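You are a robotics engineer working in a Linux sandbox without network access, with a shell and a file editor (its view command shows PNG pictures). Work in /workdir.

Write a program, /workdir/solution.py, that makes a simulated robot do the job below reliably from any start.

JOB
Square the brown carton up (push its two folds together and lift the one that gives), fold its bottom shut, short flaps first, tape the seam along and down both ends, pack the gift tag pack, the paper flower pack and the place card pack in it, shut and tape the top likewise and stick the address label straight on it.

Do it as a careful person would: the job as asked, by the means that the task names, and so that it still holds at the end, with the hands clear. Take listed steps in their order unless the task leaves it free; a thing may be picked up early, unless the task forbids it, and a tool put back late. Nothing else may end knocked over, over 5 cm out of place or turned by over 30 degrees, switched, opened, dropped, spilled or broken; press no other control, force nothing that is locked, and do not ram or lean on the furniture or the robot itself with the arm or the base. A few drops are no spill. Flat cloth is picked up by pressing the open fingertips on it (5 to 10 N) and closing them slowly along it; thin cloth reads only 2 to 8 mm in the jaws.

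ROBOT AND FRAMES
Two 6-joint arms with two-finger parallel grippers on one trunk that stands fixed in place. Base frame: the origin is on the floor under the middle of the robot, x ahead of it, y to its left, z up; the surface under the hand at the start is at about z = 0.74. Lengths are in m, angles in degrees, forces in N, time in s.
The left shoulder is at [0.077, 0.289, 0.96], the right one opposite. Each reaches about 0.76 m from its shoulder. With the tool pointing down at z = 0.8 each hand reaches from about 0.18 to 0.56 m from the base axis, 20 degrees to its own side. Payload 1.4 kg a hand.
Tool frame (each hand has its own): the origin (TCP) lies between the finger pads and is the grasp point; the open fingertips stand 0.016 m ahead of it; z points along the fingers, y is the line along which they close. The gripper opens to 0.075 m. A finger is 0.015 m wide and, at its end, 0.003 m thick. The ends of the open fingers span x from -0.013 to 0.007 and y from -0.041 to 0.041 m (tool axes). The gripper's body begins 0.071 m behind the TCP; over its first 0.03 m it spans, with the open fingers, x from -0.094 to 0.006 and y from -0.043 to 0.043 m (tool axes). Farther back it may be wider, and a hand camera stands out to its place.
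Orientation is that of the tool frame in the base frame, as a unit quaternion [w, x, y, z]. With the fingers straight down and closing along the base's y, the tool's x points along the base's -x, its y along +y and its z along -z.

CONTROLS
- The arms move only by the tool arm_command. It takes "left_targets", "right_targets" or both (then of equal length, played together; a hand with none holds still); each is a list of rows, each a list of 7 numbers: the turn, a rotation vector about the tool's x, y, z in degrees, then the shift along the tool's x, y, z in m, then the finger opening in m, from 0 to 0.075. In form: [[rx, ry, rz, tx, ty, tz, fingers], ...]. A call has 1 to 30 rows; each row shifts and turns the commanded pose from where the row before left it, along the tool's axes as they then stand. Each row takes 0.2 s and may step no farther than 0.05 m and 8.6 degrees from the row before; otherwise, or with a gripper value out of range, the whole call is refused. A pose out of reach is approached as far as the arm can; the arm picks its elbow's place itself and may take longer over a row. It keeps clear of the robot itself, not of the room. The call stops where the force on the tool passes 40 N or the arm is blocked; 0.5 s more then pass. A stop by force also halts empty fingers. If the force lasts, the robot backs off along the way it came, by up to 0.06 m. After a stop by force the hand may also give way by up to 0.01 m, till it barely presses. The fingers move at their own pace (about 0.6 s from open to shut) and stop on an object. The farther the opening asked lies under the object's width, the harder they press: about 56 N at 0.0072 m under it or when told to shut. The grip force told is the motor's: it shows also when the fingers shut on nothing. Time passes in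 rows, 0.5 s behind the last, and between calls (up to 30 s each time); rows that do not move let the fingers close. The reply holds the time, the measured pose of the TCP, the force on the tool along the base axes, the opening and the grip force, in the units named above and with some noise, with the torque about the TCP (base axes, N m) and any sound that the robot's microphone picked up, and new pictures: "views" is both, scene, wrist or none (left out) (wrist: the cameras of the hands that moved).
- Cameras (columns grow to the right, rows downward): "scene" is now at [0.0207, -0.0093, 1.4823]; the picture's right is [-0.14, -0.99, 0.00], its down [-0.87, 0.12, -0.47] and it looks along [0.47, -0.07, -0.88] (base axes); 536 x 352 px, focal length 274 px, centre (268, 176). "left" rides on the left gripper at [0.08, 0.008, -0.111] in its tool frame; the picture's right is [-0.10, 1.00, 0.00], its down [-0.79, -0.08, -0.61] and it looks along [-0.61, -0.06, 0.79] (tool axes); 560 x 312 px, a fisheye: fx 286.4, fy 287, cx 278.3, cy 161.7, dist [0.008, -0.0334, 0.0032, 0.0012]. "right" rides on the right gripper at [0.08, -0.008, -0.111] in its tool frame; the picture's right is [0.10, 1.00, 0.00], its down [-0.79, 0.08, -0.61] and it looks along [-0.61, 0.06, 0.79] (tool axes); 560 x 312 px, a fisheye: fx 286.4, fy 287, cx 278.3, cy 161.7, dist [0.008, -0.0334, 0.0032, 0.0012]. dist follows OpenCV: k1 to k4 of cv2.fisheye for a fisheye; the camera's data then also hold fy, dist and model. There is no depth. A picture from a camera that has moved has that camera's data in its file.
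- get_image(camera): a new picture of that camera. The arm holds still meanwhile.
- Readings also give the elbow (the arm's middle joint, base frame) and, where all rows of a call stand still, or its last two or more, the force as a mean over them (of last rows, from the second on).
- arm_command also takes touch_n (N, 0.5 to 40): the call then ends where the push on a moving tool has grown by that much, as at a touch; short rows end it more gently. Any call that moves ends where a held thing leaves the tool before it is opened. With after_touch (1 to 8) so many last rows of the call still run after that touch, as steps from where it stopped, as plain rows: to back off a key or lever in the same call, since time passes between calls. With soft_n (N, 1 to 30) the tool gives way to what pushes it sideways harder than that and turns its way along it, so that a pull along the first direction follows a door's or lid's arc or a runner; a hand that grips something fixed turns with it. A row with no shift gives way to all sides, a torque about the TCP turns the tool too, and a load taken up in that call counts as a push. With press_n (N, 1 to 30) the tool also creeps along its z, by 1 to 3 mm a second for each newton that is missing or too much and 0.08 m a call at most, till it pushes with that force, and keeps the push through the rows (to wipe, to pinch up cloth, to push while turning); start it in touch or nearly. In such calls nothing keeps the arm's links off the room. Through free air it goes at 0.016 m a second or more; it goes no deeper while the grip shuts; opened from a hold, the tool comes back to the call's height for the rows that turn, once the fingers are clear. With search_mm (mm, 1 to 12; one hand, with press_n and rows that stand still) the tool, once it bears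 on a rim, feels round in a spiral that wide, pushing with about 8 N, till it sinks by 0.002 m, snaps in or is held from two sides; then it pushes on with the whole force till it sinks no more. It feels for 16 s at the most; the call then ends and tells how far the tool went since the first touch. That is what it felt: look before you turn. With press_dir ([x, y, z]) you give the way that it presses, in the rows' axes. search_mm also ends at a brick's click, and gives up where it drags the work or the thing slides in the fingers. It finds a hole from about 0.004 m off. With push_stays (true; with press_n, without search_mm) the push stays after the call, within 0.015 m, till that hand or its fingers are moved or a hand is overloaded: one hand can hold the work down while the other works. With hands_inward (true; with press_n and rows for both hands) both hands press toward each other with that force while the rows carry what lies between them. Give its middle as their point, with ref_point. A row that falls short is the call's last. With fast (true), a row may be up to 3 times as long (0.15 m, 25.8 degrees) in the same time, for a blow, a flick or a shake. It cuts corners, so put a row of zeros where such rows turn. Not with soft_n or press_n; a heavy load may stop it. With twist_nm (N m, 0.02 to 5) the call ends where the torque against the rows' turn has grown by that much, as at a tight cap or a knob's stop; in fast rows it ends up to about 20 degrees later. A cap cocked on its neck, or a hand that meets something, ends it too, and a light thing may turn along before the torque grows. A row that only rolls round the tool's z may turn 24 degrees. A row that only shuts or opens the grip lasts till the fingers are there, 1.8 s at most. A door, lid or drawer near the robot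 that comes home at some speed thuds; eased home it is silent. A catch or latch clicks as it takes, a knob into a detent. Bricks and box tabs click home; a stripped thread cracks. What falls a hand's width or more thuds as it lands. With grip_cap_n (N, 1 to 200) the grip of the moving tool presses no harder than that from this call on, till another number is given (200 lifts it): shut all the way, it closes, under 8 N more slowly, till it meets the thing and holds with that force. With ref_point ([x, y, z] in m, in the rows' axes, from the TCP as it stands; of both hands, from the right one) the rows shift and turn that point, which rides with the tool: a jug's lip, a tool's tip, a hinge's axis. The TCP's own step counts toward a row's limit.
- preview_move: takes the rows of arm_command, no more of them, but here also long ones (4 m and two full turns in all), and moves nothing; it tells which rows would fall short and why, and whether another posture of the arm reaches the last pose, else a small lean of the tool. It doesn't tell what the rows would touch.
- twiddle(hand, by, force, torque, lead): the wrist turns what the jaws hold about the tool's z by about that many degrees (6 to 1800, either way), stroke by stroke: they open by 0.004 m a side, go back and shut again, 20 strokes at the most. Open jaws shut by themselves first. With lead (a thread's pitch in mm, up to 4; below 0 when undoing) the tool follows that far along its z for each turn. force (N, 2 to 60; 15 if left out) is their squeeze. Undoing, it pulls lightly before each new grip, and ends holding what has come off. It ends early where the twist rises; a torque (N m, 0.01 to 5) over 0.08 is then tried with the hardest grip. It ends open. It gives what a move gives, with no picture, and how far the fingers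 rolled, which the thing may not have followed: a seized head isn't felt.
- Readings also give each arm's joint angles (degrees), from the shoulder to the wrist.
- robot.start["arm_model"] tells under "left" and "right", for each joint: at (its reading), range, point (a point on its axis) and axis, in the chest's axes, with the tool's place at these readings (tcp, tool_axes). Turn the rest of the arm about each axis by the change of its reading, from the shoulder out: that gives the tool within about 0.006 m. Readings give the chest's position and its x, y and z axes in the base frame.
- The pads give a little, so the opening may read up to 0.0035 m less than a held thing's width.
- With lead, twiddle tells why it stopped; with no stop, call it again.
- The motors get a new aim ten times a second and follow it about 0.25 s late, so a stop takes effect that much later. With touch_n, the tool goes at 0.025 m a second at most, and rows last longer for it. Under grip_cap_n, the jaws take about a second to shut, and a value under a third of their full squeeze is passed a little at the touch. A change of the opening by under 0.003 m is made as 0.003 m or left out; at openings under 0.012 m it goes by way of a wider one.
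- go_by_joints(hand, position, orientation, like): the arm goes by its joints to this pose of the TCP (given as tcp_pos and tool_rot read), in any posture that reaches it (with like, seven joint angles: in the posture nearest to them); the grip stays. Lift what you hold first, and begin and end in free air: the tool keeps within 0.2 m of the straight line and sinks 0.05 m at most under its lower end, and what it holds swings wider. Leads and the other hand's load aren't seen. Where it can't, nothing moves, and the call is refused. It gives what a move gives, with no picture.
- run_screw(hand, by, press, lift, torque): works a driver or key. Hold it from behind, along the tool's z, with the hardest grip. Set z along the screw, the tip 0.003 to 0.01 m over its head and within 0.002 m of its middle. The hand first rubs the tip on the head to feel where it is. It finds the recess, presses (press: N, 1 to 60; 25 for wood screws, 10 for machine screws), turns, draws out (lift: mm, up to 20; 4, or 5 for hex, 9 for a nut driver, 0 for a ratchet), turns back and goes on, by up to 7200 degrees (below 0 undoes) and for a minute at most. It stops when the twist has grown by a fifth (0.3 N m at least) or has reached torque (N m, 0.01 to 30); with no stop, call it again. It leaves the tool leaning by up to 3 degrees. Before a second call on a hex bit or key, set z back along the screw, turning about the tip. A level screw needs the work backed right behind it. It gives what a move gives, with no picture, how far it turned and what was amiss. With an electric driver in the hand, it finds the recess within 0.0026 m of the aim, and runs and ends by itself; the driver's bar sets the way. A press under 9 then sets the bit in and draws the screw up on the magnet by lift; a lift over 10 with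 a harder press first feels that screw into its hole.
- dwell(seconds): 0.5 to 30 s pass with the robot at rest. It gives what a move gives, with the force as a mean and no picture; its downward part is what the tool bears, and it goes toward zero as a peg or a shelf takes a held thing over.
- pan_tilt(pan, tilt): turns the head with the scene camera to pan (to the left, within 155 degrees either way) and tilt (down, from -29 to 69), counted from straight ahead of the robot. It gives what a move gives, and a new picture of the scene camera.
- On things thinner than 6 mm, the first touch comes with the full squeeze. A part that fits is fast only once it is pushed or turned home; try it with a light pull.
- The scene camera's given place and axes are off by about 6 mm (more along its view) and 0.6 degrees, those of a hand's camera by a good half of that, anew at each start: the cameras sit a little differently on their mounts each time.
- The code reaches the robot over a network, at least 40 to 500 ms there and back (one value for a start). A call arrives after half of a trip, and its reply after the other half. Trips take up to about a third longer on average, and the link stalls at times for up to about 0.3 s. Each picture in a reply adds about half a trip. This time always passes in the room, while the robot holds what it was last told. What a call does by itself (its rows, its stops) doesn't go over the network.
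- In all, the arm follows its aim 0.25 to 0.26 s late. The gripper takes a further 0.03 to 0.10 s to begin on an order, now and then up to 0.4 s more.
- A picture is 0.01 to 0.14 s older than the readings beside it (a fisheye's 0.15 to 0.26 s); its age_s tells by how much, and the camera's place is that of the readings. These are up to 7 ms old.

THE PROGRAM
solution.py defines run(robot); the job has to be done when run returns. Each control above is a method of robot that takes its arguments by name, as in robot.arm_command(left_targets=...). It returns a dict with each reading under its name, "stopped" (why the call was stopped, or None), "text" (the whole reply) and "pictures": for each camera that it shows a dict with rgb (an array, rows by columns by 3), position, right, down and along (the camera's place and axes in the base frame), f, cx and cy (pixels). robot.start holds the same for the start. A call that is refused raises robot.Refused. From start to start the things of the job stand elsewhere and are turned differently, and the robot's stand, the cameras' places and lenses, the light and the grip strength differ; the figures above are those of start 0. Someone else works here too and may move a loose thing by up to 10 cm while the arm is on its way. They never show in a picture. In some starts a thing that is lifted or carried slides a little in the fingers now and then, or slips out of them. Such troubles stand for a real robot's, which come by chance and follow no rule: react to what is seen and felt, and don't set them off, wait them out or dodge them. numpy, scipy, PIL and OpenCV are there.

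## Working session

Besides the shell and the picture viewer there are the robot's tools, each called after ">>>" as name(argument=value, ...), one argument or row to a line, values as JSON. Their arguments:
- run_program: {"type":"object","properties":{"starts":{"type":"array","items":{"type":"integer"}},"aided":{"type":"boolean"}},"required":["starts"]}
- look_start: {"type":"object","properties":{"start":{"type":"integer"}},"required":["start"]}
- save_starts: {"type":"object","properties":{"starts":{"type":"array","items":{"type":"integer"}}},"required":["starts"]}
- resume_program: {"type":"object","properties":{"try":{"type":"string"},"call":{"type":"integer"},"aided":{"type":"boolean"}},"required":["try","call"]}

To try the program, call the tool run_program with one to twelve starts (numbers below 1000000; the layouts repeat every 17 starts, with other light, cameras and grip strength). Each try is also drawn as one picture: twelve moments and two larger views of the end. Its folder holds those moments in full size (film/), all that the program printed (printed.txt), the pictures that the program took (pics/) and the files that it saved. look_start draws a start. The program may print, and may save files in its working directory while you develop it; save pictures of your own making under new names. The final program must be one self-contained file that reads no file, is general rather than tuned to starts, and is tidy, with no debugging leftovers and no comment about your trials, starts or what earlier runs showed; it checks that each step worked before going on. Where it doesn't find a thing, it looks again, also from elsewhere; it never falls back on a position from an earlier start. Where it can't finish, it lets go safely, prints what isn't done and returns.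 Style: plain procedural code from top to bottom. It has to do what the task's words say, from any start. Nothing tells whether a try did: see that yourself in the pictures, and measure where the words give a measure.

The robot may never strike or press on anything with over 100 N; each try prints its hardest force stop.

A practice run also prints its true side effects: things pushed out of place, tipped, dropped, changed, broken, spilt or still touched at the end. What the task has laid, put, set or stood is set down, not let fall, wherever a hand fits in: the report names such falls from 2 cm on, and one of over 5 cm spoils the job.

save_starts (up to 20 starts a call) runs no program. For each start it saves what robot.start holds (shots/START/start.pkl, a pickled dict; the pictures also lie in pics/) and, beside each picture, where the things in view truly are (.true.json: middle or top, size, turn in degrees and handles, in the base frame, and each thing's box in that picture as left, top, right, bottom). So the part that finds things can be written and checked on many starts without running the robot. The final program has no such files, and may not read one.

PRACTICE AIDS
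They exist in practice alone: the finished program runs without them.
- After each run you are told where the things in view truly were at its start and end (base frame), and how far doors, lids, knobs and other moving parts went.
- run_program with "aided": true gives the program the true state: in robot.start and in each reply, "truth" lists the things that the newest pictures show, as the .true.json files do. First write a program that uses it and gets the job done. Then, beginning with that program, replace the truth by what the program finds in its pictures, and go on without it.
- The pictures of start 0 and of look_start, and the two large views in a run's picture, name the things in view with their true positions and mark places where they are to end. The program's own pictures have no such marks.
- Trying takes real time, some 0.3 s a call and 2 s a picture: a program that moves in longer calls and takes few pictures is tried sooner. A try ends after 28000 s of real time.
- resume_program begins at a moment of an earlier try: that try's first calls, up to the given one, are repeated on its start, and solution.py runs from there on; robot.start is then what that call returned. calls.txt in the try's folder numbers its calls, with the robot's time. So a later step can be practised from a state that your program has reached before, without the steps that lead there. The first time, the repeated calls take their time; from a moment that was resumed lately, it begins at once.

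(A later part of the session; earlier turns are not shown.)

View /workdir/pics/a.png

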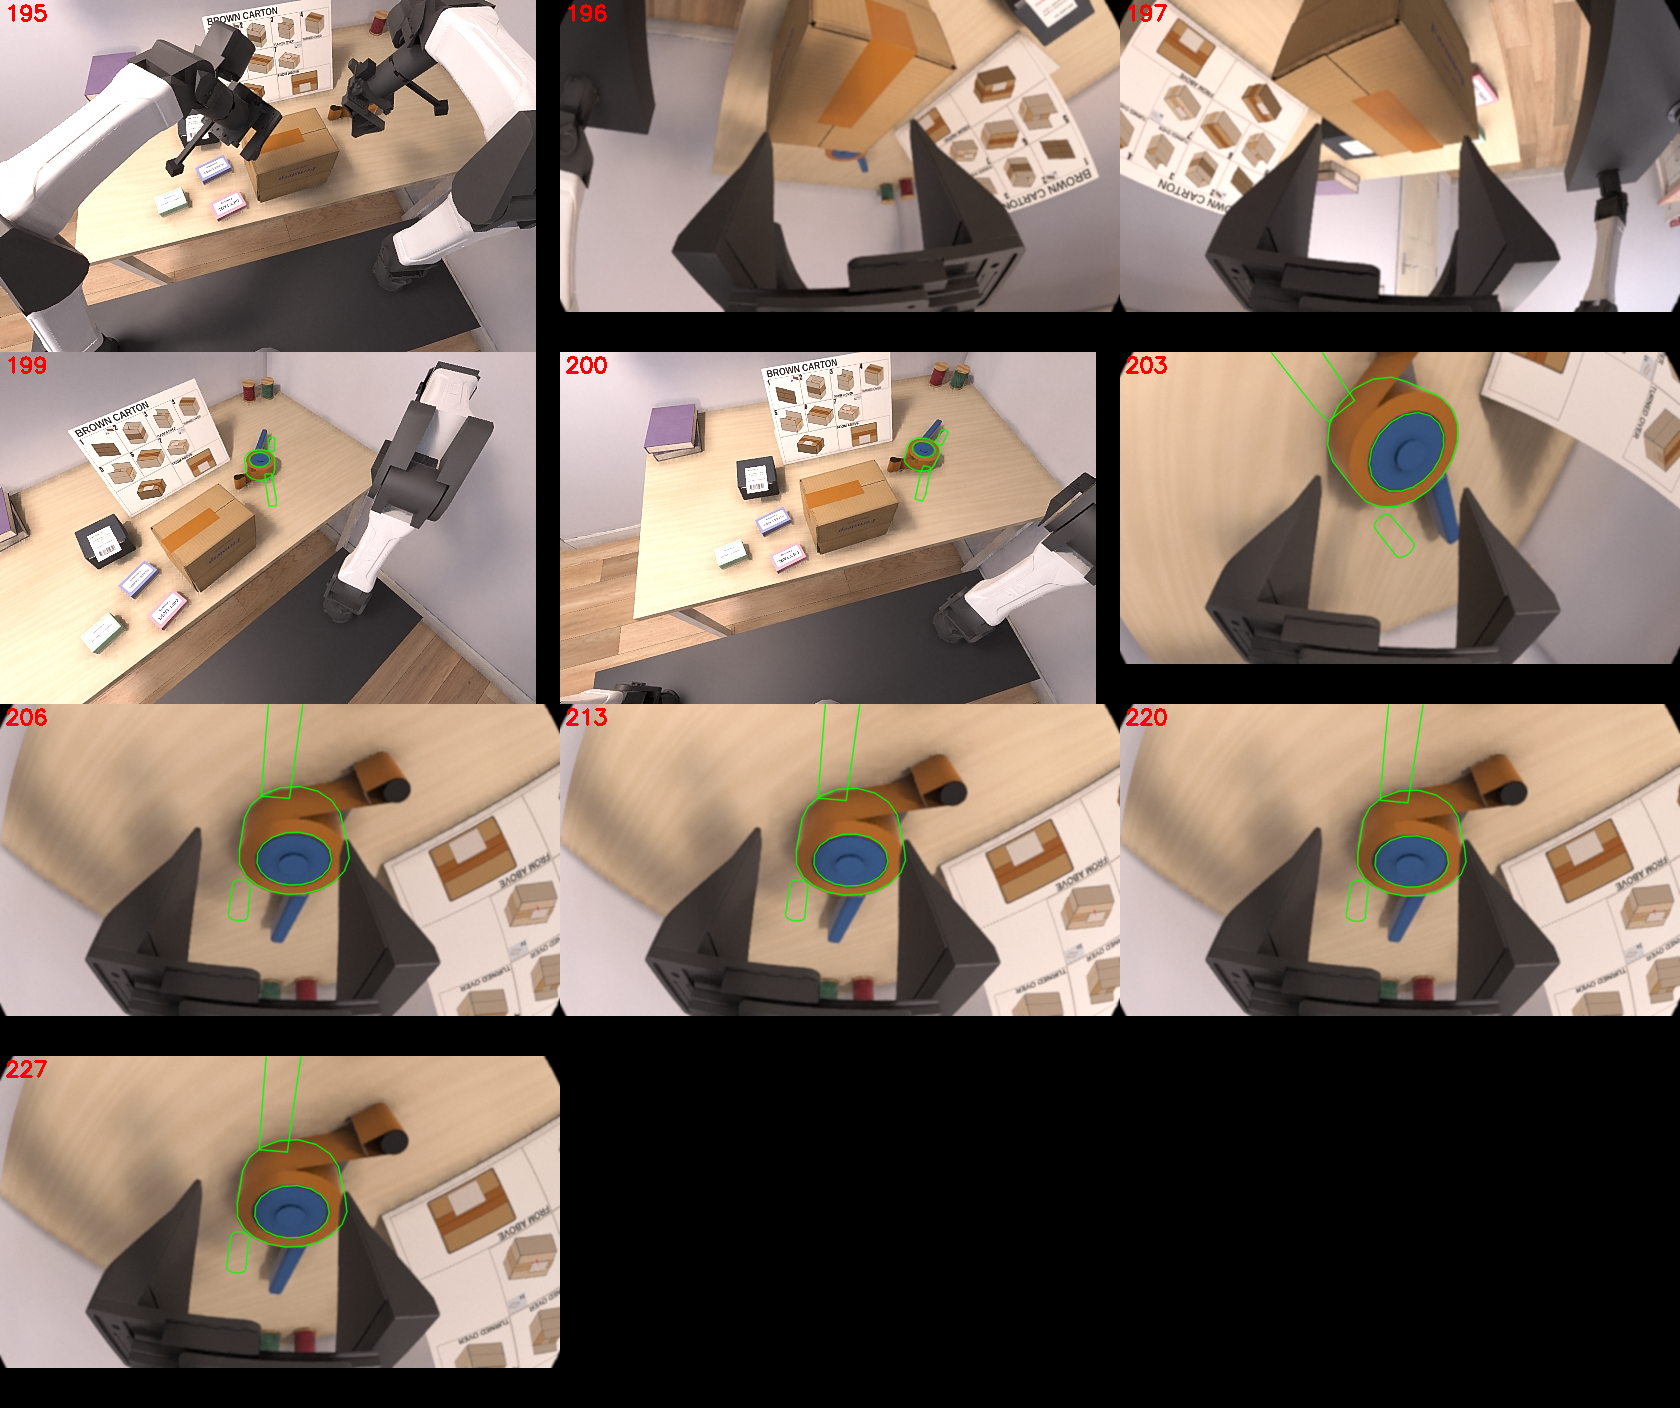

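```bash
cd /workdir && wc -l src/*.py && cat src/i_tape.py
```

```text
  146 src/a_arm.py
   97 src/b_plan.py
  202 src/c_move.py
  232 src/d_see.py
   66 src/e_things.py
  181 src/f_survey.py
  133 src/g_carton.py
  264 src/h_fold.py
  347 src/i_tape.py
  224 src/j_pack.py
   82 src/k_run.py
 1974 total


# ---------------------------------------------------------------- the tape gun

# A grip is the tool's place and axes in the gun's frame, and how far it slants across the handle.
TAPING_GRIP = (HANDLE, frame(-Z, X), 0)
MOVING_GRIPS = [(vec(min(-0.215, lean / 1000 - 0.2), 0.033, 0.003 if slant else -0.005), rot(X, slant) @ rot(Y, -lean) @ rot(Z, flip) @ DOWN, slant)
                for slant in (0, -20, 20, -35, 35, -50)
                for lean, flip in ((0, 0), (10, 0), (20, 0), (30, 0), (38, 0), (15, 180), (0, 180), (-15, 180), (-30, 180), (-40, 180))]


def gun_goal(roller, axes, force=None, weight=4.0):
    """The right hand's goal that has the gun's roller at a place, pushing with that force."""
    at, R, _ = S['gun grip']
    return roller + axes @ at, axes @ R, [(f, (point - at) @ R) for f, point in ((force, NOTHING), (Z * weight, ROLL)) if np.any(f)]


def lying(v, up=0.0):
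    return flat(v, GUN_HEIGHT + up), rot(Z, v[2])


def at_handle(grip, v, back=0.0):
    """The right hand's goal at the handle of the lying gun, or that far before it."""
    (at, R, slant), (roller, G) = grip, lying(v)
    return roller + G @ (at + rot(X, slant) @ Z * back), G @ R, []


def roller():
    """Where the gun's roller is, and the gun's axes."""
    (p, R), (at, G, _) = pose('right'), S['gun grip']
    return p - R @ G.T @ at, R @ G.T


def swing_gun(to, axes):
    start, first = roller()
    v = rotvec(first.T @ axes)
    go(right=[gun_goal(start + (to - start) * t, first @ turn(v * t)) for t in np.linspace(0.1, 1, 10)], step=0.04)


def parking_place():
    """A place for the gun, clear of the flat carton, where the hand can take it in the grip for taping."""
    carton_room = [(flat(v, GUN_HEIGHT), rot(Z, v[2]), vec(0.122, 0.186, 0.1)) for v in (WHERE['flat carton'], squaring_place())]
    for y in np.arange(-0.585, -0.72, -0.01):
        heading = math.degrees(math.atan2(y + 0.3, 0.32)) + 78
        G = rot(Z, heading)
        place = vec(0.38, y, GUN_HEIGHT) - G @ HANDLE
        if all(outside(place + G @ ROLL, box) > 0.115 and outside(place, box) > 0.06 for box in carton_room):
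            break
    return vec(*place[:2], heading)


def moving_grip(to):
    """The most upright grip in which the hand gets to the gun, and with it to that place."""
    return max(MOVING_GRIPS, key=lambda grip: min(3, ease('right', at_handle(grip, WHERE['gun'], 0.01), 0.055) + 3,
                                                  *(leeway(ik('right', *at_handle(grip, v, 0.04)[:2])) for v in (WHERE['gun'], to))))


def take_gun(to=None):
    """Takes the gun up in the grip for taping, or takes hold of it to move it to a place."""
    for _ in range(4):
        grip = TAPING_GRIP if to is None else moving_grip(to)
        if leeway(ik('right', *at_handle(grip, WHERE['gun'])[:2])) < -19:
            raise Trouble('the tape gun is out of reach')
        at, R, slants = grip
        if not reach_over('right', 'gun', at_handle((at + X * 0.08 * (R[0, 0] > 0), R, slants), WHERE['gun'], 0.13)):
            continue
        go(right=[at_handle(grip, WHERE['gun'], back) for back in (0.05, 0)], step=0.025, grip=0.052 if slants else 0.06)
        fingers('right', 0.0, hold=4 if slants else 2, squeeze=8 if slants else 200)
        if 0.017 < gap('right') < (0.045 if slants else 0.027):
            S.setdefault('gun home', WHERE['gun'])
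            S['gun grip'], S['held']['right'] = grip, 'gun'
            del ROOM['gun']
            if not slants:
                go(right=[gun_goal(*lying(WHERE['gun'], 0.04))], step=0.02)
            return
        fingers('right', 0.06)
        go(right=[at_handle(grip, WHERE['gun'], 0.1)])
    raise Trouble('the tape gun cannot be gripped')


def lay_gun(v):
    """Carries the gun to a place and lays it down. In a slanting grip it is only dragged there."""
    grip = S['gun grip']
    if grip[2]:
        go(right=[at_handle(grip, v)], step=0.015)
    else:
        go(right=[gun_goal(*lying(v, 0.04))], step=0.035)
        go(right=[gun_goal(*lying(v, 0.008)), at_handle(grip, v)], step=0.014)
    let_go('right', 0.052 if grip[2] else 0.06)
    note('gun', v)
    go(right=[at_handle(grip, v, 0.09)])


def topple_gun(v):
    """Pushes the gun that stands on its roll over onto its flat side. The fingertips rise with the roll's face."""
    def goal(R, out, up):
        return tip(flat(v, TABLE + up) - way * (0.027 + finger_stands_out(R, way, 0.02) + out), R)
    way = -rot(Z, v[2]) @ Y
    R = max((aimed(azimuth, tilt, roll) for tilt in (55, 40, 20) for azimuth in range(-120, 31, 15) for roll in (0, 90, -90)),
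            key=lambda R: min(8, ease('right', goal(R, 0.02, 0.068), 0.0), leeway(ik('right', *goal(R, -0.06, 0.116)[:2]))) + 3 * R[:, 2] @ way)
    travel(grip=0.0, right=goal(R, 0.03, 0.13))
    go(right=[goal(R, 0.02, 0.068)], step=0.02)
    go(right=[goal(R, -0.045, 0.114), goal(R, -0.06, 0.116), goal(R, -0.03, 0.17)], step=0.01)


def sight_gun(pic, guesses, reach, turns):
    """Notes the gun as lying or as standing, whichever fits a picture better. Gives that name, if any, and both places."""
    found = {name: sight(model_of(name), pic, guess, reach, turns) for name, guess in guesses.items()}
    name = max(found, key=lambda name: found[name][1])
    if found[name][1]:
        for other in found:
            ROOM.pop(other, None)
        note(name, found[name][0])
    return found[name][1] and name, {name: v for name, (v, _) in found.items()}


def find_fallen_gun():
    """Finds the gun after it has left the fingers, and lays it flat if it stands on its roll."""
    for _ in range(4):
        travel(**AWAY)
        name, guesses = sight_gun(turn_head(-40, 56), dict.fromkeys(('gun', 'standing gun'), (0.52, -0.55, 0)), 0.3, every_turn('gun'))
        turn_head(*HEAD)
        if not name:
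            find_again('gun')
            name, guesses = 'gun', dict.fromkeys(guesses, WHERE['gun'])
        name = sight_gun(look_along('right', ROOM[name][1][0], vec(0.4, -0.2, -0.9)), guesses, 0.12, np.arange(-30, 31, 10))[0] or name
        if name == 'gun':
            return
        topple_gun(WHERE[name])
    raise Trouble('the tape gun does not lie flat')


def move_gun(to):
    if 'gun' not in ROOM:
        find_fallen_gun()
    for _ in range(4):
        if np.linalg.norm(WHERE['gun'][:2] - to[:2]) < 0.025 and abs(wrap(WHERE['gun'][2] - to[2])) < 10:
            return
        take_gun(to)
        lay_gun(to)
        find_again('gun', ['right'])
    raise Trouble('the tape gun does not get to its place')


def park_gun():
    S['parking'] = parking_place()
    move_gun(S['parking'])


def put_gun_back():
    move_gun(S.get('gun home', WHERE['gun']))


# ---------------------------------------------------------------- taping

def holding_seam(up, down=0.0):
    """The left hand's goal with a fingertip on each long flap, near the seam's left end."""
    rim, W = carton()
    return tip(rim + W @ Y * 0.07 + Z * up, W @ rot(X, -48) @ rot(Z, -90) @ DOWN, -Z * down)


def backing(out=0.0, up=0.0, force=0.0):
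    """The left hand's goal with its fingertips on the left end wall."""
    rim, W = carton()
    return tip(rim + W @ vec(0, 0.117 + out, up - 0.03), W @ rot(Y, -12) @ rot(X, -40) @ DOWN, -W @ Y * force)


def lay_strip():
    """Holds the long flaps shut and tapes the seam from beyond its middle to the right end and down that wall."""
    def roll(*stages, step=0.01, **other):
        go(right=[gun_goal(rim + W @ (drift + (0, y, z)), axes, W @ vec(0, *force)) for y, z, force in stages], step=step, **other)
        trace((roller()[0] - rim) @ W - drift * Z)  #dev
        return (roller()[0] - rim) @ W - drift * Z

    def steer(*stages, **options):
        drift[0] -= roll(*stages, **options)[0]
    approach(lambda h: holding_seam(0.08), grip=0.052, hands=['left'])
    go(left=[holding_seam(*w) for w in ((0.04, 2), (0.02, 8), (0.003, 13))], step=0.012)
    rim, W = carton()
    axes, drift = frame(-W @ X, W @ vec(0, 0.105, -1)), np.zeros(3)
    top, end = 0.0155, -0.126
    take_gun()
    swing_gun(rim + W @ vec(0, -0.22, 0.055), axes)
    steer((-0.02, 0.05, (0, 0)), step=0.03)
    foresee_flaps(LONG, 90)
    for _ in range(3):
        z = roll((0, top - 0.016, (0, 0)))[2]
        drift[2] += z - top
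        if z > top - 0.01:
            break
    steer((0, top, (0, -7)), (0.03, top, (0, -7)))
    steer((-0.04, top, (-1.5, -7)))
    steer((-0.1, top, (-1.5, -7)))
    go(left=[holding_seam(0.012), holding_seam(0.035), backing(0.02, 0.055), backing(0.014)], grip=0.0, step=0.025)
    roll((-0.112, top, (0, -6)), (-0.124, top - 0.006, (0, -2.5)), (-0.132, -0.008, (0, -0.5)), left=[backing()])
    push = 9.5 + 1.5 * S['strips'][0]
    for z, down in ((-0.016, 0), (-0.058, 1), (-0.008, -1)):
        roll((end, z, (push, -down)), left=[backing(force=push - 1)], step=0.008)
    S['strips'][0] += 1
    roll((end - 0.012, -0.008, (0, 0)), (-0.23, 0.055, (0, 0)), left=[backing(0.004), backing(0.03, 0.06)], step=0.025)
    swing_gun(*lying(S['parking'], 0.045))
    lay_gun(S['parking'])


def tape_shows(pics, points, across):
    """Whether the pictures show tape at these points of the carton: they are warmer in colour than the card to their sides."""
    rim, W = carton()
    more = []
    for pic in pics:
        pixels = project(pic, rim + (points[:, None] + np.outer((-0.046, -0.038, -0.006, 0.006, 0.038, 0.046), X)) @ W.T)
        warm, free = sample(pic['warm'], pixels), sample(pic['free'], pixels).min(1) > 0.99
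        facing = (pic['at'] - rim - points @ W.T) @ W @ across > 0.06
        more.append(np.where(free & facing, warm[:, 2:4].mean(1) - np.median(warm[:, [0, 1, 4, 5]], axis=1), -1))
    if np.sort(np.max(more, 0))[0] < 0.18: print('tape', np.sort(np.max(more, 0) * 100).round().astype(int)[[0, 1, -1]], end=' ')  #dev
    return np.mean(np.max(more, 0) > 0.1) > 0.9


def half_is_taped():
    """Tape has to show on the top and on the end wall. Where the light hides it, three strips and flaps that stay shut will do."""
    pics = watch()
    if S['strips'][0] >= 3:
        return WHERE['carton'][LONG].min() > 75
    rim, W = carton()
    top, wall = np.outer(np.linspace(0.01, -0.105, 12), Y) + Z * 0.003, np.outer(np.linspace(-0.008, -0.04, 5), Z) - Y * 0.114
    if tape_shows(pics, top, Z) and tape_shows(pics, wall, -Y):
        return True
    pics.append(look_along('right', rim + W @ wall[2], W @ vec(0, 0.9, -0.4)))
    return tape_shows(pics, top, Z) and tape_shows(pics, wall, -Y)


def tape_right_half():
    move_gun(S['parking'])
    while not (S['strips'][0] and half_is_taped()):
        if S['strips'][0] > 3:
            raise Trouble('the tape does not stick')
        straighten()
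        lay_strip()


# ---------------------------------------------------------------- turning the carton

def aimed(azimuth, tilt, roll=0):
    """The tool's axes when it leans from straight down toward a heading; unrolled, its camera is underneath."""
    return rot(Z, azimuth) @ rot(Y, -tilt) @ rot(Z, roll) @ DOWN


def finger_stands_out(R, way, depth):
    """How far the shut fingers reach from their tips in a level direction, within that height above the tips."""
    ends = np.array([(x, y, 0) for x in (-0.009, 0.006) for y in (-0.003, 0.003)])
    roots = np.array([(x, y, -0.087) for x in (-0.095, 0.006) for y in (-0.026, 0.026)])
    points = np.vstack([ends + (roots - ends) * t for t in np.linspace(0, 1, 30)]) @ R.T
    return (points[points[:, 2] <= depth] @ way).max()


def push_round(contact, normal, wanted):
    """Turns the carton to the wanted heading with two fingertips on opposite walls, and brings it to the working spot."""
    def goal(h, t, out=0.0, up=0.0):
        (rim, _), s = carton(), SIDE[h]
        W = rot(Z, WHERE['carton'][2] + wrap(wanted - WHERE['carton'][2], 360) * t)
        outward = W @ normal * s
        R = aimed(-62, 48) if h == 'left' else aimed(65, 40)
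        at = rim + flat(S['spot'] - rim) * t + W @ contact * s + Z * (up - 0.02)
        return tip(at + outward * (finger_stands_out(R, -outward, 0.022) + out), R)
    approach(goal, 0, 0.016, 0.05)
    for t in (0.33, 0.67, 1):
        v = WHERE['carton']
        foresee(S['stance'], np.r_[v[:2] + (S['spot'][:2] - v[:2]) * t, v[2] + wrap(wanted - v[2]) * t, v[3:]])
    both(goal, [(0, 0.016), (0,)], step=0.015)
    both(goal, [(t,) for t in np.linspace(0.1, 1, 10)], step=0.018)
    both(goal, [(1, 0.018), (1, 0.022, 0.065)], step=0.02)
    watch(turns=(-16, -8, 0, 8, 16))


def rename_ends():
    """Counts the carton's ends the other way round."""
    v = WHERE['carton'].copy()
    v[2] = wrap(v[2] + 180)
    v[4:] = v[4:].reshape(-1, 2)[:, ::-1].ravel()
    note_carton(v)
    S['strips'].reverse()


def straighten(within=7):
    """Turns the carton till its seam runs from left to right, and keeps it near the working spot."""
    for _ in range(5):
        heading = WHERE['carton'][2]
        astray = np.linalg.norm(WHERE['carton'][:2] - S['spot'][:2]) > 0.045
        if abs(heading) < within and not astray:
            return
        if abs(heading) < (25 * astray if WHERE['carton'][LONG].min() > 30 else 50):
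            slide_to_spot()
        elif abs(heading) > 40:
            push_round(vec(math.copysign(0.052, heading), 0.114, 0), Y, 0)
        else:
            push_round(vec(-0.079, math.copysign(0.082, heading), 0) * math.copysign(1, heading), -X * math.copysign(1, heading), 0)
    raise Trouble('the carton does not turn')


def half_turn():
    """Turns the taped half of the seam to the left."""
    S['spot'] = working_spot()
    for _ in range(6):
        if not S['strips'][0]:
            return straighten()
        if WHERE['carton'][2] < -85:
            rename_ends()
        else:
            push_round(vec(-0.079, 0.082, 0), -X, -102)
    raise Trouble('the carton does not turn')


def clasp(h, part, angle, x, z, out=0.0, force=0.0):
    """A hand's goal with its fingertips on an end wall, that part of the way to the working spot. The hand rolls with the angle."""
    v, s = WHERE['carton'], SIDE[h]
    W = rot(Z, v[2] * (1 - part))
    R = rot(Y, angle - 55) @ rot(X, -58) @ rot(Z, 20) if h == 'left' else rot(Y, 0.55 * angle - 70) @ rot(X, 42) @ rot(Z, -45)
    return tip(flat(v) + (S['spot'] - flat(v)) * part + W @ vec(x, s * (0.117 + out), z), R @ DOWN, force * (0.03 * Z - s * W @ Y))


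def slide_to_spot():
    """Slides the carton to the working spot between the fingertips."""
    z = STANCES[S['stance']][0] + 0.015
    approach(clasp, 0, 45, 0, z + 0.05, 0.035)
    foresee(S['stance'], np.r_[S['spot'][:2], 0, WHERE['carton'][3:]])
    both(clasp, [(0, 45, 0, z, 0.012)], step=0.02)
    both(clasp, [(0, 45, 0, z, 0, 1), (0, 45, 0, z, 0, 8), (1, 45, 0, z, 0, 8)], step=0.01)
    both(clasp, [(1, 45, 0, z), (1, 45, 0, z, 0.02), (1, 45, 0, z + 0.05, 0.04)], step=0.015)
    watch()


def tip_over():
    """Clasps the carton's end walls near the robot and lifts it, so that it swings over and lies with its open end to the robot."""
    if S['stance'] != 'on its flaps':
        return
    straighten()
    S['spot'] = flat((0.425, working_spot(-0.21, 0.2)[1]))
    approach(clasp, 0, 0, -0.046, 0.87, 0.035)
    for stance in ('upright', 'lying'):
        foresee(stance, np.r_[S['spot'][:2], np.zeros(6)])
    both(clasp, [(0, 0, -0.046, 0.84, 0.012)], step=0.02)
    both(clasp, [(0, 0, -0.046, 0.84, 0, 1), (0, 0, -0.046, 0.84, 0, 16)], step=0.008)
    both(clasp, [(*w, 0, 16) for w in ((0.1, 15, -0.038, 0.872), (0.3, 30, -0.025, 0.893), (0.6, 45, -0.012, 0.905), (0.9, 60, 0, 0.906),
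                                       (1, 80, -0.004, 0.886), (1, 90, -0.014, 0.862))], step=0.012)
    both(clasp, [(1, 90, -0.014, 0.866), (1, 90, -0.014, 0.868, 0.02), (1, 60, -0.03, 0.92, 0.04)], step=0.015)
    watch()
    if S['stance'] == 'on its flaps':
        raise Trouble('the carton does not tip over')
```

```bash
cd /workdir && cat src/a_arm.py src/b_plan.py src/c_move.py
```

```text
"""Squares a carton up, tapes its bottom, packs it, tapes its top and labels it."""
import math

import cv2
import numpy as np
from scipy.optimize import least_squares
from scipy.spatial.transform import Rotation

X, Y, Z = np.eye(3)
NOTHING = np.zeros(3)
HANDS = ('left', 'right')
SIDE = {'left': 1.0, 'right': -1.0}
OTHER = {'left': 'right', 'right': 'left'}
TABLE = 0.74

S = {}      # the robot, its last reply, what it was last told and what is known of its errors
WHERE = {}  # name: a thing's x, y and turn, as last seen
ROOM = {}   # name: the boxes (middle, axes, half sizes) that stand for a thing when moves are planned


class Trouble(Exception):
    """A step did not work."""


# ---------------------------------------------------------------- geometry

def vec(*v):
    return np.array(v, float)


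def unit(v):
    return np.asarray(v, float) / np.linalg.norm(v)


def turn(v):
    """The matrix of a rotation vector in degrees."""
    return Rotation.from_rotvec(np.radians(v)).as_matrix()


def rot(axis, deg):
    return turn(np.multiply.outer(deg, axis))


def rotvec(R):
    return np.degrees(Rotation.from_matrix(R).as_rotvec())


def frame(z, x):
    z = unit(z)
    x = unit(x - z * (x @ z))
    return np.column_stack([x, np.cross(z, x), z])


def sin(deg):
    return math.sin(math.radians(deg))


def cos(deg):
    return math.cos(math.radians(deg))


def wrap(deg, period=360):
    return (deg + period / 2) % period - period / 2


def flat(p, z=0.0):
    return vec(p[0], p[1], z)


def block(middle, size, axes=np.eye(3)):
    """The corners of a box as a prism: those of its base, then those of its top."""
    return middle + (np.array([(x, y, z) for z in (-1, 1) for x, y in ((-1, -1), (1, -1), (1, 1), (-1, 1))]) * size / 2) @ axes.T


def disc(middle, radius, height):
    return middle + np.array([(radius * cos(a), radius * sin(a), z) for z in (-height / 2, height / 2) for a in range(0, 360, 20)])


DOWN = frame(-Z, -X)


# ---------------------------------------------------------------- the arms

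JOINT_LOW = vec(-140, -80, 33, -86, 6, -116)
JOINT_HIGH = vec(165, 110, 172, 85, 174, 116)
JOINT_STIFFNESS = vec(320, 350, 280, 12, 12, 12)
WRIST = vec(0.044, 0, 0.1665)
TIP = vec(0, 0, 0.016)
AS_READ = np.zeros(11)


def arm_root(h, errors):
    """An arm's errors are those of its six joints (degrees), and its root's shift (mm) and tilt (degrees)."""
    errors = S['errors'][h] if errors is None else errors
    return errors[:6], vec(0.06, 0.3 * SIDE[h], 0.96) + errors[6:9] / 1000, turn(vec(*errors[9:], 0))


def links(h, q, errors=None):
    """Origin and axes of the upper arm, the forearm, the wrist and the tool, for one set of joint angles or many."""
    zeros, root, tilt = arm_root(h, errors)
    s, q = SIDE[h], (q + zeros).T
    swing = tilt @ rot(Z, -s * q[0])
    shoulder = root + swing @ vec(0.02, 0, 0)
    upper = swing @ rot(Y, q[1])
    elbow = shoulder + upper @ vec(0, 0, 0.264)
    fore = upper @ rot(Y, q[2])
    bent = fore @ rot(Y, q[3])
    wrist = elbow + fore @ vec(-0.06, 0, 0.245) + bent @ vec(0, 0, 0.074)
    R = bent @ rot(X, -s * (q[4] - 90)) @ rot(Z, -s * q[5])
    return (shoulder, upper), (elbow, fore), (wrist, bent), (wrist + R @ WRIST, R)


def fk(h, q, errors=None):
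    return links(h, q, errors)[3]


def ik(h, p, R, errors=None):
    zeros, root, tilt = arm_root(h, errors)
    s, w, R = SIDE[h], (p - R @ WRIST - root) @ tilt, tilt.T @ R
    swing = math.atan2(w[1], w[0])
    c, n = math.cos(swing), math.sin(swing)
    x, _, z = R.T @ np.array([[c, -n, 0], [n, c, 0], [0, 0, 1]])
    pitch = (math.atan2(z[0], z[2]) + 1) % (2 * math.pi) - 1
    side = math.asin(max(-1, min(1, -z[1])))
    cp, sp, cs, ss = math.cos(pitch), math.sin(pitch), math.cos(side), math.sin(side)
    roll = math.atan2(x @ (sp * ss, cs, cp * ss), x @ (cp, 0, -sp))
    u, v = math.hypot(w[0], w[1]) - 0.02 - 0.074 * sp, w[2] - 0.074 * cp
    a, b, d = 0.264, math.hypot(0.245, 0.06), math.hypot(u, v)
    bend = math.acos(max(-1, min(1, (d * d - a * a - b * b) / (2 * a * b))))
    q2 = math.atan2(u, v) - math.atan2(b * math.sin(bend), a + b * math.cos(bend))
    q3 = bend + math.atan2(0.06, 0.245) - max(0.0, d - a - b) * 10
    return np.degrees([-s * swing, q2, q3, pitch - q2 - q3, math.pi / 2 - s * side, -s * roll]) - zeros


def leeway(q):
    """By how many degrees the joints stay inside their ranges."""
    return min((q - JOINT_LOW).min(), (JOINT_HIGH - q).min())


def joint_torques(h, q, loads):
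    """What the joints must give for the hand to exert these forces at these points."""
    (shoulder, upper), (elbow, fore), (wrist, bent), (_, R) = links(h, q)
    s, across = SIDE[h], upper[:, 1]
    axes = np.array([-s * Z, across, across, across, -s * bent[:, 0], -s * R[:, 2]])
    points = np.array([vec(0.06, 0.3 * s, 0), shoulder, elbow, wrist - 0.074 * bent[:, 2], wrist, wrist])
    return sum(((axes * np.cross(at - points, f)).sum(1) for f, at in loads), np.zeros(6))


# ---------------------------------------------------------------- keeping clear

ARM_BALLS = (np.array([(0, 0, z, 0.045) for z in np.linspace(0, 0.264, 6)]),
             np.array([(-0.06, 0, z, 0.036) for z in np.linspace(0, 0.245, 7)] + [(-0.02, 0, 0, 0.072), (-0.06, 0, 0.245, 0.048)]),
             np.array([(-0.04, 0, 0, 0.035), (-0.085, 0, 0, 0.035)]))
FINGER_BALLS = np.array([(-0.001, 0.002, 0.01, 0.007), (-0.008, 0.004, -0.005, 0.012), (-0.014, 0.005, -0.025, 0.018),
                         (-0.012, 0.008, -0.05, 0.018), (-0.045, 0.008, -0.045, 0.018), (-0.08, 0.008, -0.06, 0.016)])
HAND_BALLS = np.array([(x, y, -0.081, 0.019) for x in (-0.08, -0.045, -0.01) for y in (-0.028, 0, 0.028)]
                      + [(-0.045, 0, z, 0.03) for z in (-0.115, -0.14, -0.17)]
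                      + [(0.03, 0, -0.122, 0.008), (0.055, 0, -0.122, 0.008), (0.088, 0, -0.121, 0.027)])
ROBOT_PLATE = (vec(-0.1, 0, 0.85), np.eye(3), vec(0.273, 0.42, 0.07))
ROBOT_MAST = (vec(-0.05, 0, 1.2), np.eye(3), vec(0.08, 0.08, 0.35))


def balls(h, q, opening=None, load=True):
    """Middles and radii of the balls that stand for an arm and what it holds; the upper arm's come first."""
    finger = FINGER_BALLS + (0, (S['grip'][h] if opening is None else opening) / 2, 0, 0)
    groups = ARM_BALLS + (np.vstack([HAND_BALLS, finger, finger * (1, -1, 1, 1), *LOAD_BALLS.get(load and S['held'][h], ())]),)
    middles = [o[..., None, :] + g[:, :3] @ np.swapaxes(A, -1, -2) for (o, A), g in zip(links(h, q), groups)]
    return np.concatenate(middles, -2), np.concatenate([g[:, 3] for g in groups])


def outside(points, box):
    middle, axes, half = box
    e = np.abs((points - middle) @ axes) - half
    return np.linalg.norm(np.maximum(e, 0), axis=-1) + np.minimum(e.max(-1), 0)


def room_gap(h, q, opening=None, but=()):
    """How far the arm stays from itself, from the line above its shoulder, the table and all things but those named."""
    middles, radii = balls(h, q, opening)
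    own = np.linalg.norm(middles[..., 17:, None, :] - middles[..., None, :4, :], axis=-1).min(-1) - radii[17:] - 0.05
    own = np.minimum(own, np.linalg.norm(middles[..., 17:, :2] - middles[..., :1, :2], axis=-1) - 0.08)
    middles, radii = middles[..., 3:, :], radii[3:]
    d = middles[..., 2] - TABLE
    for box in [b for name in ROOM if name not in but for b in ROOM[name]] + [ROBOT_PLATE, ROBOT_MAST]:
        d = np.minimum(d, outside(middles, box))
    return np.minimum((d - radii).min(-1), own.min(-1))


def arm_gap(q):
    """How far the two arms stay from each other."""
    (a, ra), (b, rb) = (balls(h, q[h]) for h in HANDS)
    a, b = a[..., 6:, None, :], b[..., None, 6:, :]
    return (np.linalg.norm(a - b, axis=-1) - ra[6:, None] - rb[6:]).min((-1, -2))


def ease(h, goal, opening, but=()):
    """How well a hand gets to a goal: the least of its joints' leeway (degrees) and its room (mm)."""
    q = ik(h, *goal[:2])
    return leeway(q) if leeway(q) < 0 else min(leeway(q), 1000 * room_gap(h, q, opening, but) + 6)


def joint_rows(h, way):
    """Joint angles along a way, as far apart as one row may go."""
    p, R = fk(h, way)
    steps = np.maximum(np.linalg.norm(np.diff(p, axis=0), axis=1) / 0.046,
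                       np.linalg.norm(rotvec(np.swapaxes(R[:-1], 1, 2) @ R[1:]), axis=1) / 7.9)
    along = np.concatenate([[0], np.cumsum(steps + 1e-9)])
    at = np.linspace(0, along[-1], math.ceil(along[-1]) + 1)
    return np.column_stack([np.interp(at, along, joint) for joint in way.T])


def lack(gaps, wanted):
    """By how much each point of a way lacks the wanted room; near its ends it needs no more than there."""
    grown = np.linspace(0, 0.2, gaps.shape[-1])
    return np.maximum(0, np.minimum(wanted, np.minimum(gaps[..., :1] + grown, gaps[..., -1:] + grown[::-1])) - gaps)


def free_way(h, q0, q1, other=None, but=()):
    """A short way between two sets of joint angles that keeps clear of the room and of the other arm, or None."""
    t = np.linspace(0, 1, 28)
    waves = np.sin(np.outer(t, (1, 2, 3)) * math.pi)

    def judge(bends):
        ways = q0 + np.outer(t, q1 - q0) + waves @ bends
        ways = np.clip(ways, np.minimum(JOINT_LOW, np.minimum(q0, q1)), np.maximum(JOINT_HIGH, np.maximum(q0, q1)))
        every = ways.reshape(-1, 6)
        short = lack(room_gap(h, every, but=but).reshape(len(ways), -1), 0.035)
        if other is not None:
            short = np.maximum(short, lack(arm_gap({h: every, OTHER[h]: other}).reshape(len(ways), -1), 0.05))
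        length = np.linalg.norm(np.diff(ways, axis=1) * (1.5, 1.5, 1.2, 1, 1, 0.8), axis=2).sum(1)
        cost = length + 1500 * short.sum(1) + 6000 * short.max(1)
        rank = np.argsort(cost)
        return cost[rank[0]], short[rank[0]].max(), ways[rank[0]], bends[rank[:8]]
    best = judge(np.zeros((1, 3, 6)))
    rng = np.random.default_rng(0)
    for width in (1.0, 1.5, 2.2):
        if best[1] > 0.012:
            middle, spread = np.zeros((3, 6)), np.outer((1, 0.5, 0.3), (12, 14, 18, 18, 14, 14)) * width
            for _ in range(9):
                found = judge(middle + spread * rng.normal(size=(50, 3, 6)))
                middle, spread = found[3].mean(0), 0.45 * spread + 0.55 * found[3].std(0)
                best = min(best, found, key=lambda f: f[0])
    return joint_rows(h, best[2]) if best[1] <= 0.024 else None


# ---------------------------------------------------------------- moving

def call(control, **arguments):
    try:
        S['reply'] = {**S['reply'], **getattr(S['robot'], control)(**arguments)}
    except S['robot'].Refused as refusal:
        raise Trouble(str(refusal))
    return S['reply']


def joints(h, reply=None):
    reply = reply or S['reply']
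    w, x, y, z = reply[h + '_tool_rot']
    return ik(h, vec(*reply[h + '_tcp_pos']), Rotation.from_quat([x, y, z, w]).as_matrix(), AS_READ)


def pose(h):
    """Where the tool is."""
    return fk(h, joints(h))


def gap(h):
    return S['reply'][h + '_finger_gap']


def lag(h, q):
    """How far the tool is from where these joint angles put it, in cm or in pairs of degrees."""
    (p, R), (P, Q) = pose(h), fk(h, q)
    return max(100 * np.linalg.norm(P - p), np.linalg.norm(rotvec(R.T @ Q)) / 2)


def take_as_told(h):
    S['told'][h] = joints(h)
    S['aim'][h] = (*pose(h), [])


def restate(h):
    """Rows are steps from the commanded pose. This sets that pose outright."""
    p, R = fk(h, S['told'][h], AS_READ)
    call('go_by_joints', hand=h, position=p.tolist(), orientation=np.roll(Rotation.from_matrix(R).as_quat(), 1).tolist(),
         like=S['reply'][h + '_joint angles'])


def anchor(h):
    if lag(h, S['told'][h]) > 1:
        take_as_told(h)
        restate(h)


def after_stop(why, rows):
    """A stop drops the orders of both hands. A soft arm may count as blocked though it has come to its last row: then they are given again."""
    arrived = 'blocked' in why and 'row %d ' % rows in why and all(lag(h, S['told'][h]) < 6 for h in HANDS if h in why)
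    if not arrived:
        for h in HANDS:
            take_as_told(h)
    for h in HANDS[::-1]:
        restate(h)
    print('B' if arrived else '', end='')  #dev
    if not arrived:
        raise Trouble(why)


def unhurried(ways):
    """Adds rows where an elbow nears or leaves the stretch: there the hand keeps to its readings only if the arm goes slowly."""
    ways = {h: np.vstack([S['told'][h], way]) for h, way in ways.items()}
    strain = np.max([np.abs(np.diff(2.4 / np.sin(np.radians(np.maximum(way[:, 2] - 14, 14) / 2)))) for way in ways.values()], 0)
    at = np.concatenate([k + np.arange(1, n + 1) / n for k, n in enumerate(strain.astype(int) + 1)])
    return {h: np.column_stack([np.interp(at, range(len(way)), joint) for joint in way.T]) for h, way in ways.items()}


def play(ways, grips=None, hold=0, **options):
    """Sends joint angles as rows, the same number for each hand."""
    ways = {h: np.vstack([way, *[way[-1:]] * hold]) for h, way in unhurried(ways).items()}
    S['grip'].update(grips or {})
    for first in range(0, max(len(way) for way in ways.values()), 30):
        for h, way in ways.items():
            p, R = fk(h, np.vstack([S['told'][h], way[first:first + 30]]), AS_READ)
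            back = np.swapaxes(R[:-1], 1, 2)
            options[h + '_targets'] = np.column_stack([rotvec(back @ R[1:]), np.einsum('nij,nj->ni', back, np.diff(p, axis=0)),
                                                       np.full(len(back), S['grip'][h])]).tolist()
        reply = call('arm_command', **options)
        S['sounds'] += heard(reply)  #dev
        S['told'].update({h: way[:first + 30][-1] for h, way in ways.items()})
        if reply['stopped'] or ('out of reach' in reply['text'] and any(lag(h, S['told'][h]) > 3 for h in ways)):
            after_stop(reply['stopped'] or 'a move is out of reach', len(back))


def within_reach(h, p, R, pivot, low=JOINT_LOW, high=JOINT_HIGH):
    """Joint angles inside their ranges for a pose; where need be, the tool leans about the pivot."""
    def wrong(q):
        P, Q = fk(h, q)
        return np.r_[(P + Q @ pivot - p - R @ pivot) * 3000, rotvec(R.T @ Q)]
    q = ik(h, p, R)
    if np.all((low <= q) & (q <= high)):
        return q
    return least_squares(wrong, np.clip(q, low + 0.1, high - 0.1), bounds=(low, high), xtol=1e-5, ftol=1e-5).x


def order_for(h, p, R, loads):
    """The joint angles to ask for, so that the tool stands at p and R and exerts the loads (force, point in its own axes)."""
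    def bend(q):
        P, Q = fk(h, q)
        return np.degrees(joint_torques(h, q, [(f, P + Q @ at) for f, at in loads]) / JOINT_STIFFNESS)
    first = bend(np.clip(ik(h, p, R), JOINT_LOW, JOINT_HIGH))
    q = within_reach(h, p, R, loads[0][1] if loads else NOTHING, JOINT_LOW - np.minimum(first, 0), JOINT_HIGH - np.maximum(first, 0))
    return np.clip(q + bend(q), JOINT_LOW - 1, JOINT_HIGH + 1)


def tip(p, R, force=NOTHING):
    """The goal that has the fingertips at p, pushing with that force."""
    return p - R @ TIP, R, [(force, TIP)]


def go(step=0.03, grip=None, hold=0, **ways):
    """Moves the hands in straight lines through their lists of (p, R, loads)."""
    orders = {h: [] for h in ways}
    for k in range(max(len(way) for way in ways.values())):
        ends = {h: (S['aim'][h], way[min(k, len(way) - 1)]) for h, way in ways.items()}
        count = max(1, math.ceil(max(np.linalg.norm(b[0] - a[0]) for a, b in ends.values()) / step - 1e-6))
        while True:
            part = {}
            for h, (a, b) in ends.items():
                v = rotvec(a[1].T @ b[1])
                part[h] = [order_for(h, a[0] + (b[0] - a[0]) * t, a[1] @ turn(v * t),
                                     [(f * (1 - t), at) for f, at in a[2]] + [(f * t, at) for f, at in b[2]])
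                           for t in np.arange(1, count + 1) / count]
            poses = [fk(h, [(orders[h] or [S['told'][h]])[-1]] + part[h]) for h in ways]
            worst = max(max(np.linalg.norm(np.diff(p, axis=0), axis=1).max() / 0.048,
                            np.linalg.norm(rotvec(np.swapaxes(R[:-1], 1, 2) @ R[1:]), axis=1).max() / min(8.3, 420 * step)) for p, R in poses)
            if worst <= 1:
                break
            if count > 80:
                raise Trouble('a move is out of reach')
            count = max(count + 1, math.ceil(count * worst))
        for h in ways:
            orders[h] += part[h]
            S['aim'][h] = ends[h][1]
    play({h: np.array(orders[h]) for h in ways}, None if grip is None else dict.fromkeys(ways, grip), hold)


def fingers(h, opening, hold=2, squeeze=200):
    play({h: S['told'][h][None]}, {h: opening}, hold, grip_cap_n=squeeze)


def let_go(h, opening):
    S['held'][h] = None
    fingers(h, opening)


def travel(grip=None, but=(), **goals):
    """Takes the hands through free air to their (p, R, loads), together where they can."""
    for h in goals:
        anchor(h)
    now, end = dict(S['told']), {h: order_for(h, *goal) for h, goal in goals.items()}
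    plans = []
    if len(goals) == 2:
        ways = {h: free_way(h, now[h], end[h], but=but) for h in HANDS}
        if all(way is not None for way in ways.values()):
            count = max(len(way) for way in ways.values())
            ways = {h: way[np.minimum(np.arange(count), len(way) - 1)] for h, way in ways.items()}
            if lack(arm_gap(ways), 0.05).max() < 0.012:
                plans = [ways]
    for order in (list(goals), list(goals)[::-1]):
        if not plans:
            stands = dict(now)
            for h in order:
                plans.append({h: free_way(h, now[h], end[h], stands[OTHER[h]], but)})
                stands[h] = end[h]
            if any(way is None for ways in plans for way in ways.values()):
                plans = []
    if not plans:
        raise Trouble('no free way for the hand')
    for ways in plans:
        play({h: way[1:] for h, way in ways.items()}, None if grip is None else dict.fromkeys(ways, grip))
        S['aim'].update({h: goals[h] for h in ways})


def aim_as_told():
    S['aim'] = {h: (*fk(h, S['told'][h]), []) for h in HANDS}


def both(goal, stages, **options):
    """Moves both hands through the goals that goal(h, *stage) gives."""
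    go(**{h: [goal(h, *stage) for stage in stages] for h in HANDS}, **options)


def fingertips(h):
    p, R = pose(h)
    return p + R @ TIP


def begin(robot):
    for known in (S, WHERE, ROOM):
        known.clear()
    S.update(robot=robot, reply=robot.start, told={}, aim={}, colours={}, guesses=[], errors=dict.fromkeys(HANDS, AS_READ))
    S.update(held=dict.fromkeys(HANDS), mount=dict.fromkeys(('scene',) + HANDS, np.zeros(6)))
    S['grip'] = {h: min(gap(h), 0.075) for h in HANDS}
    S['sounds'] = []  #dev
    for h in HANDS:
        take_as_told(h)
```

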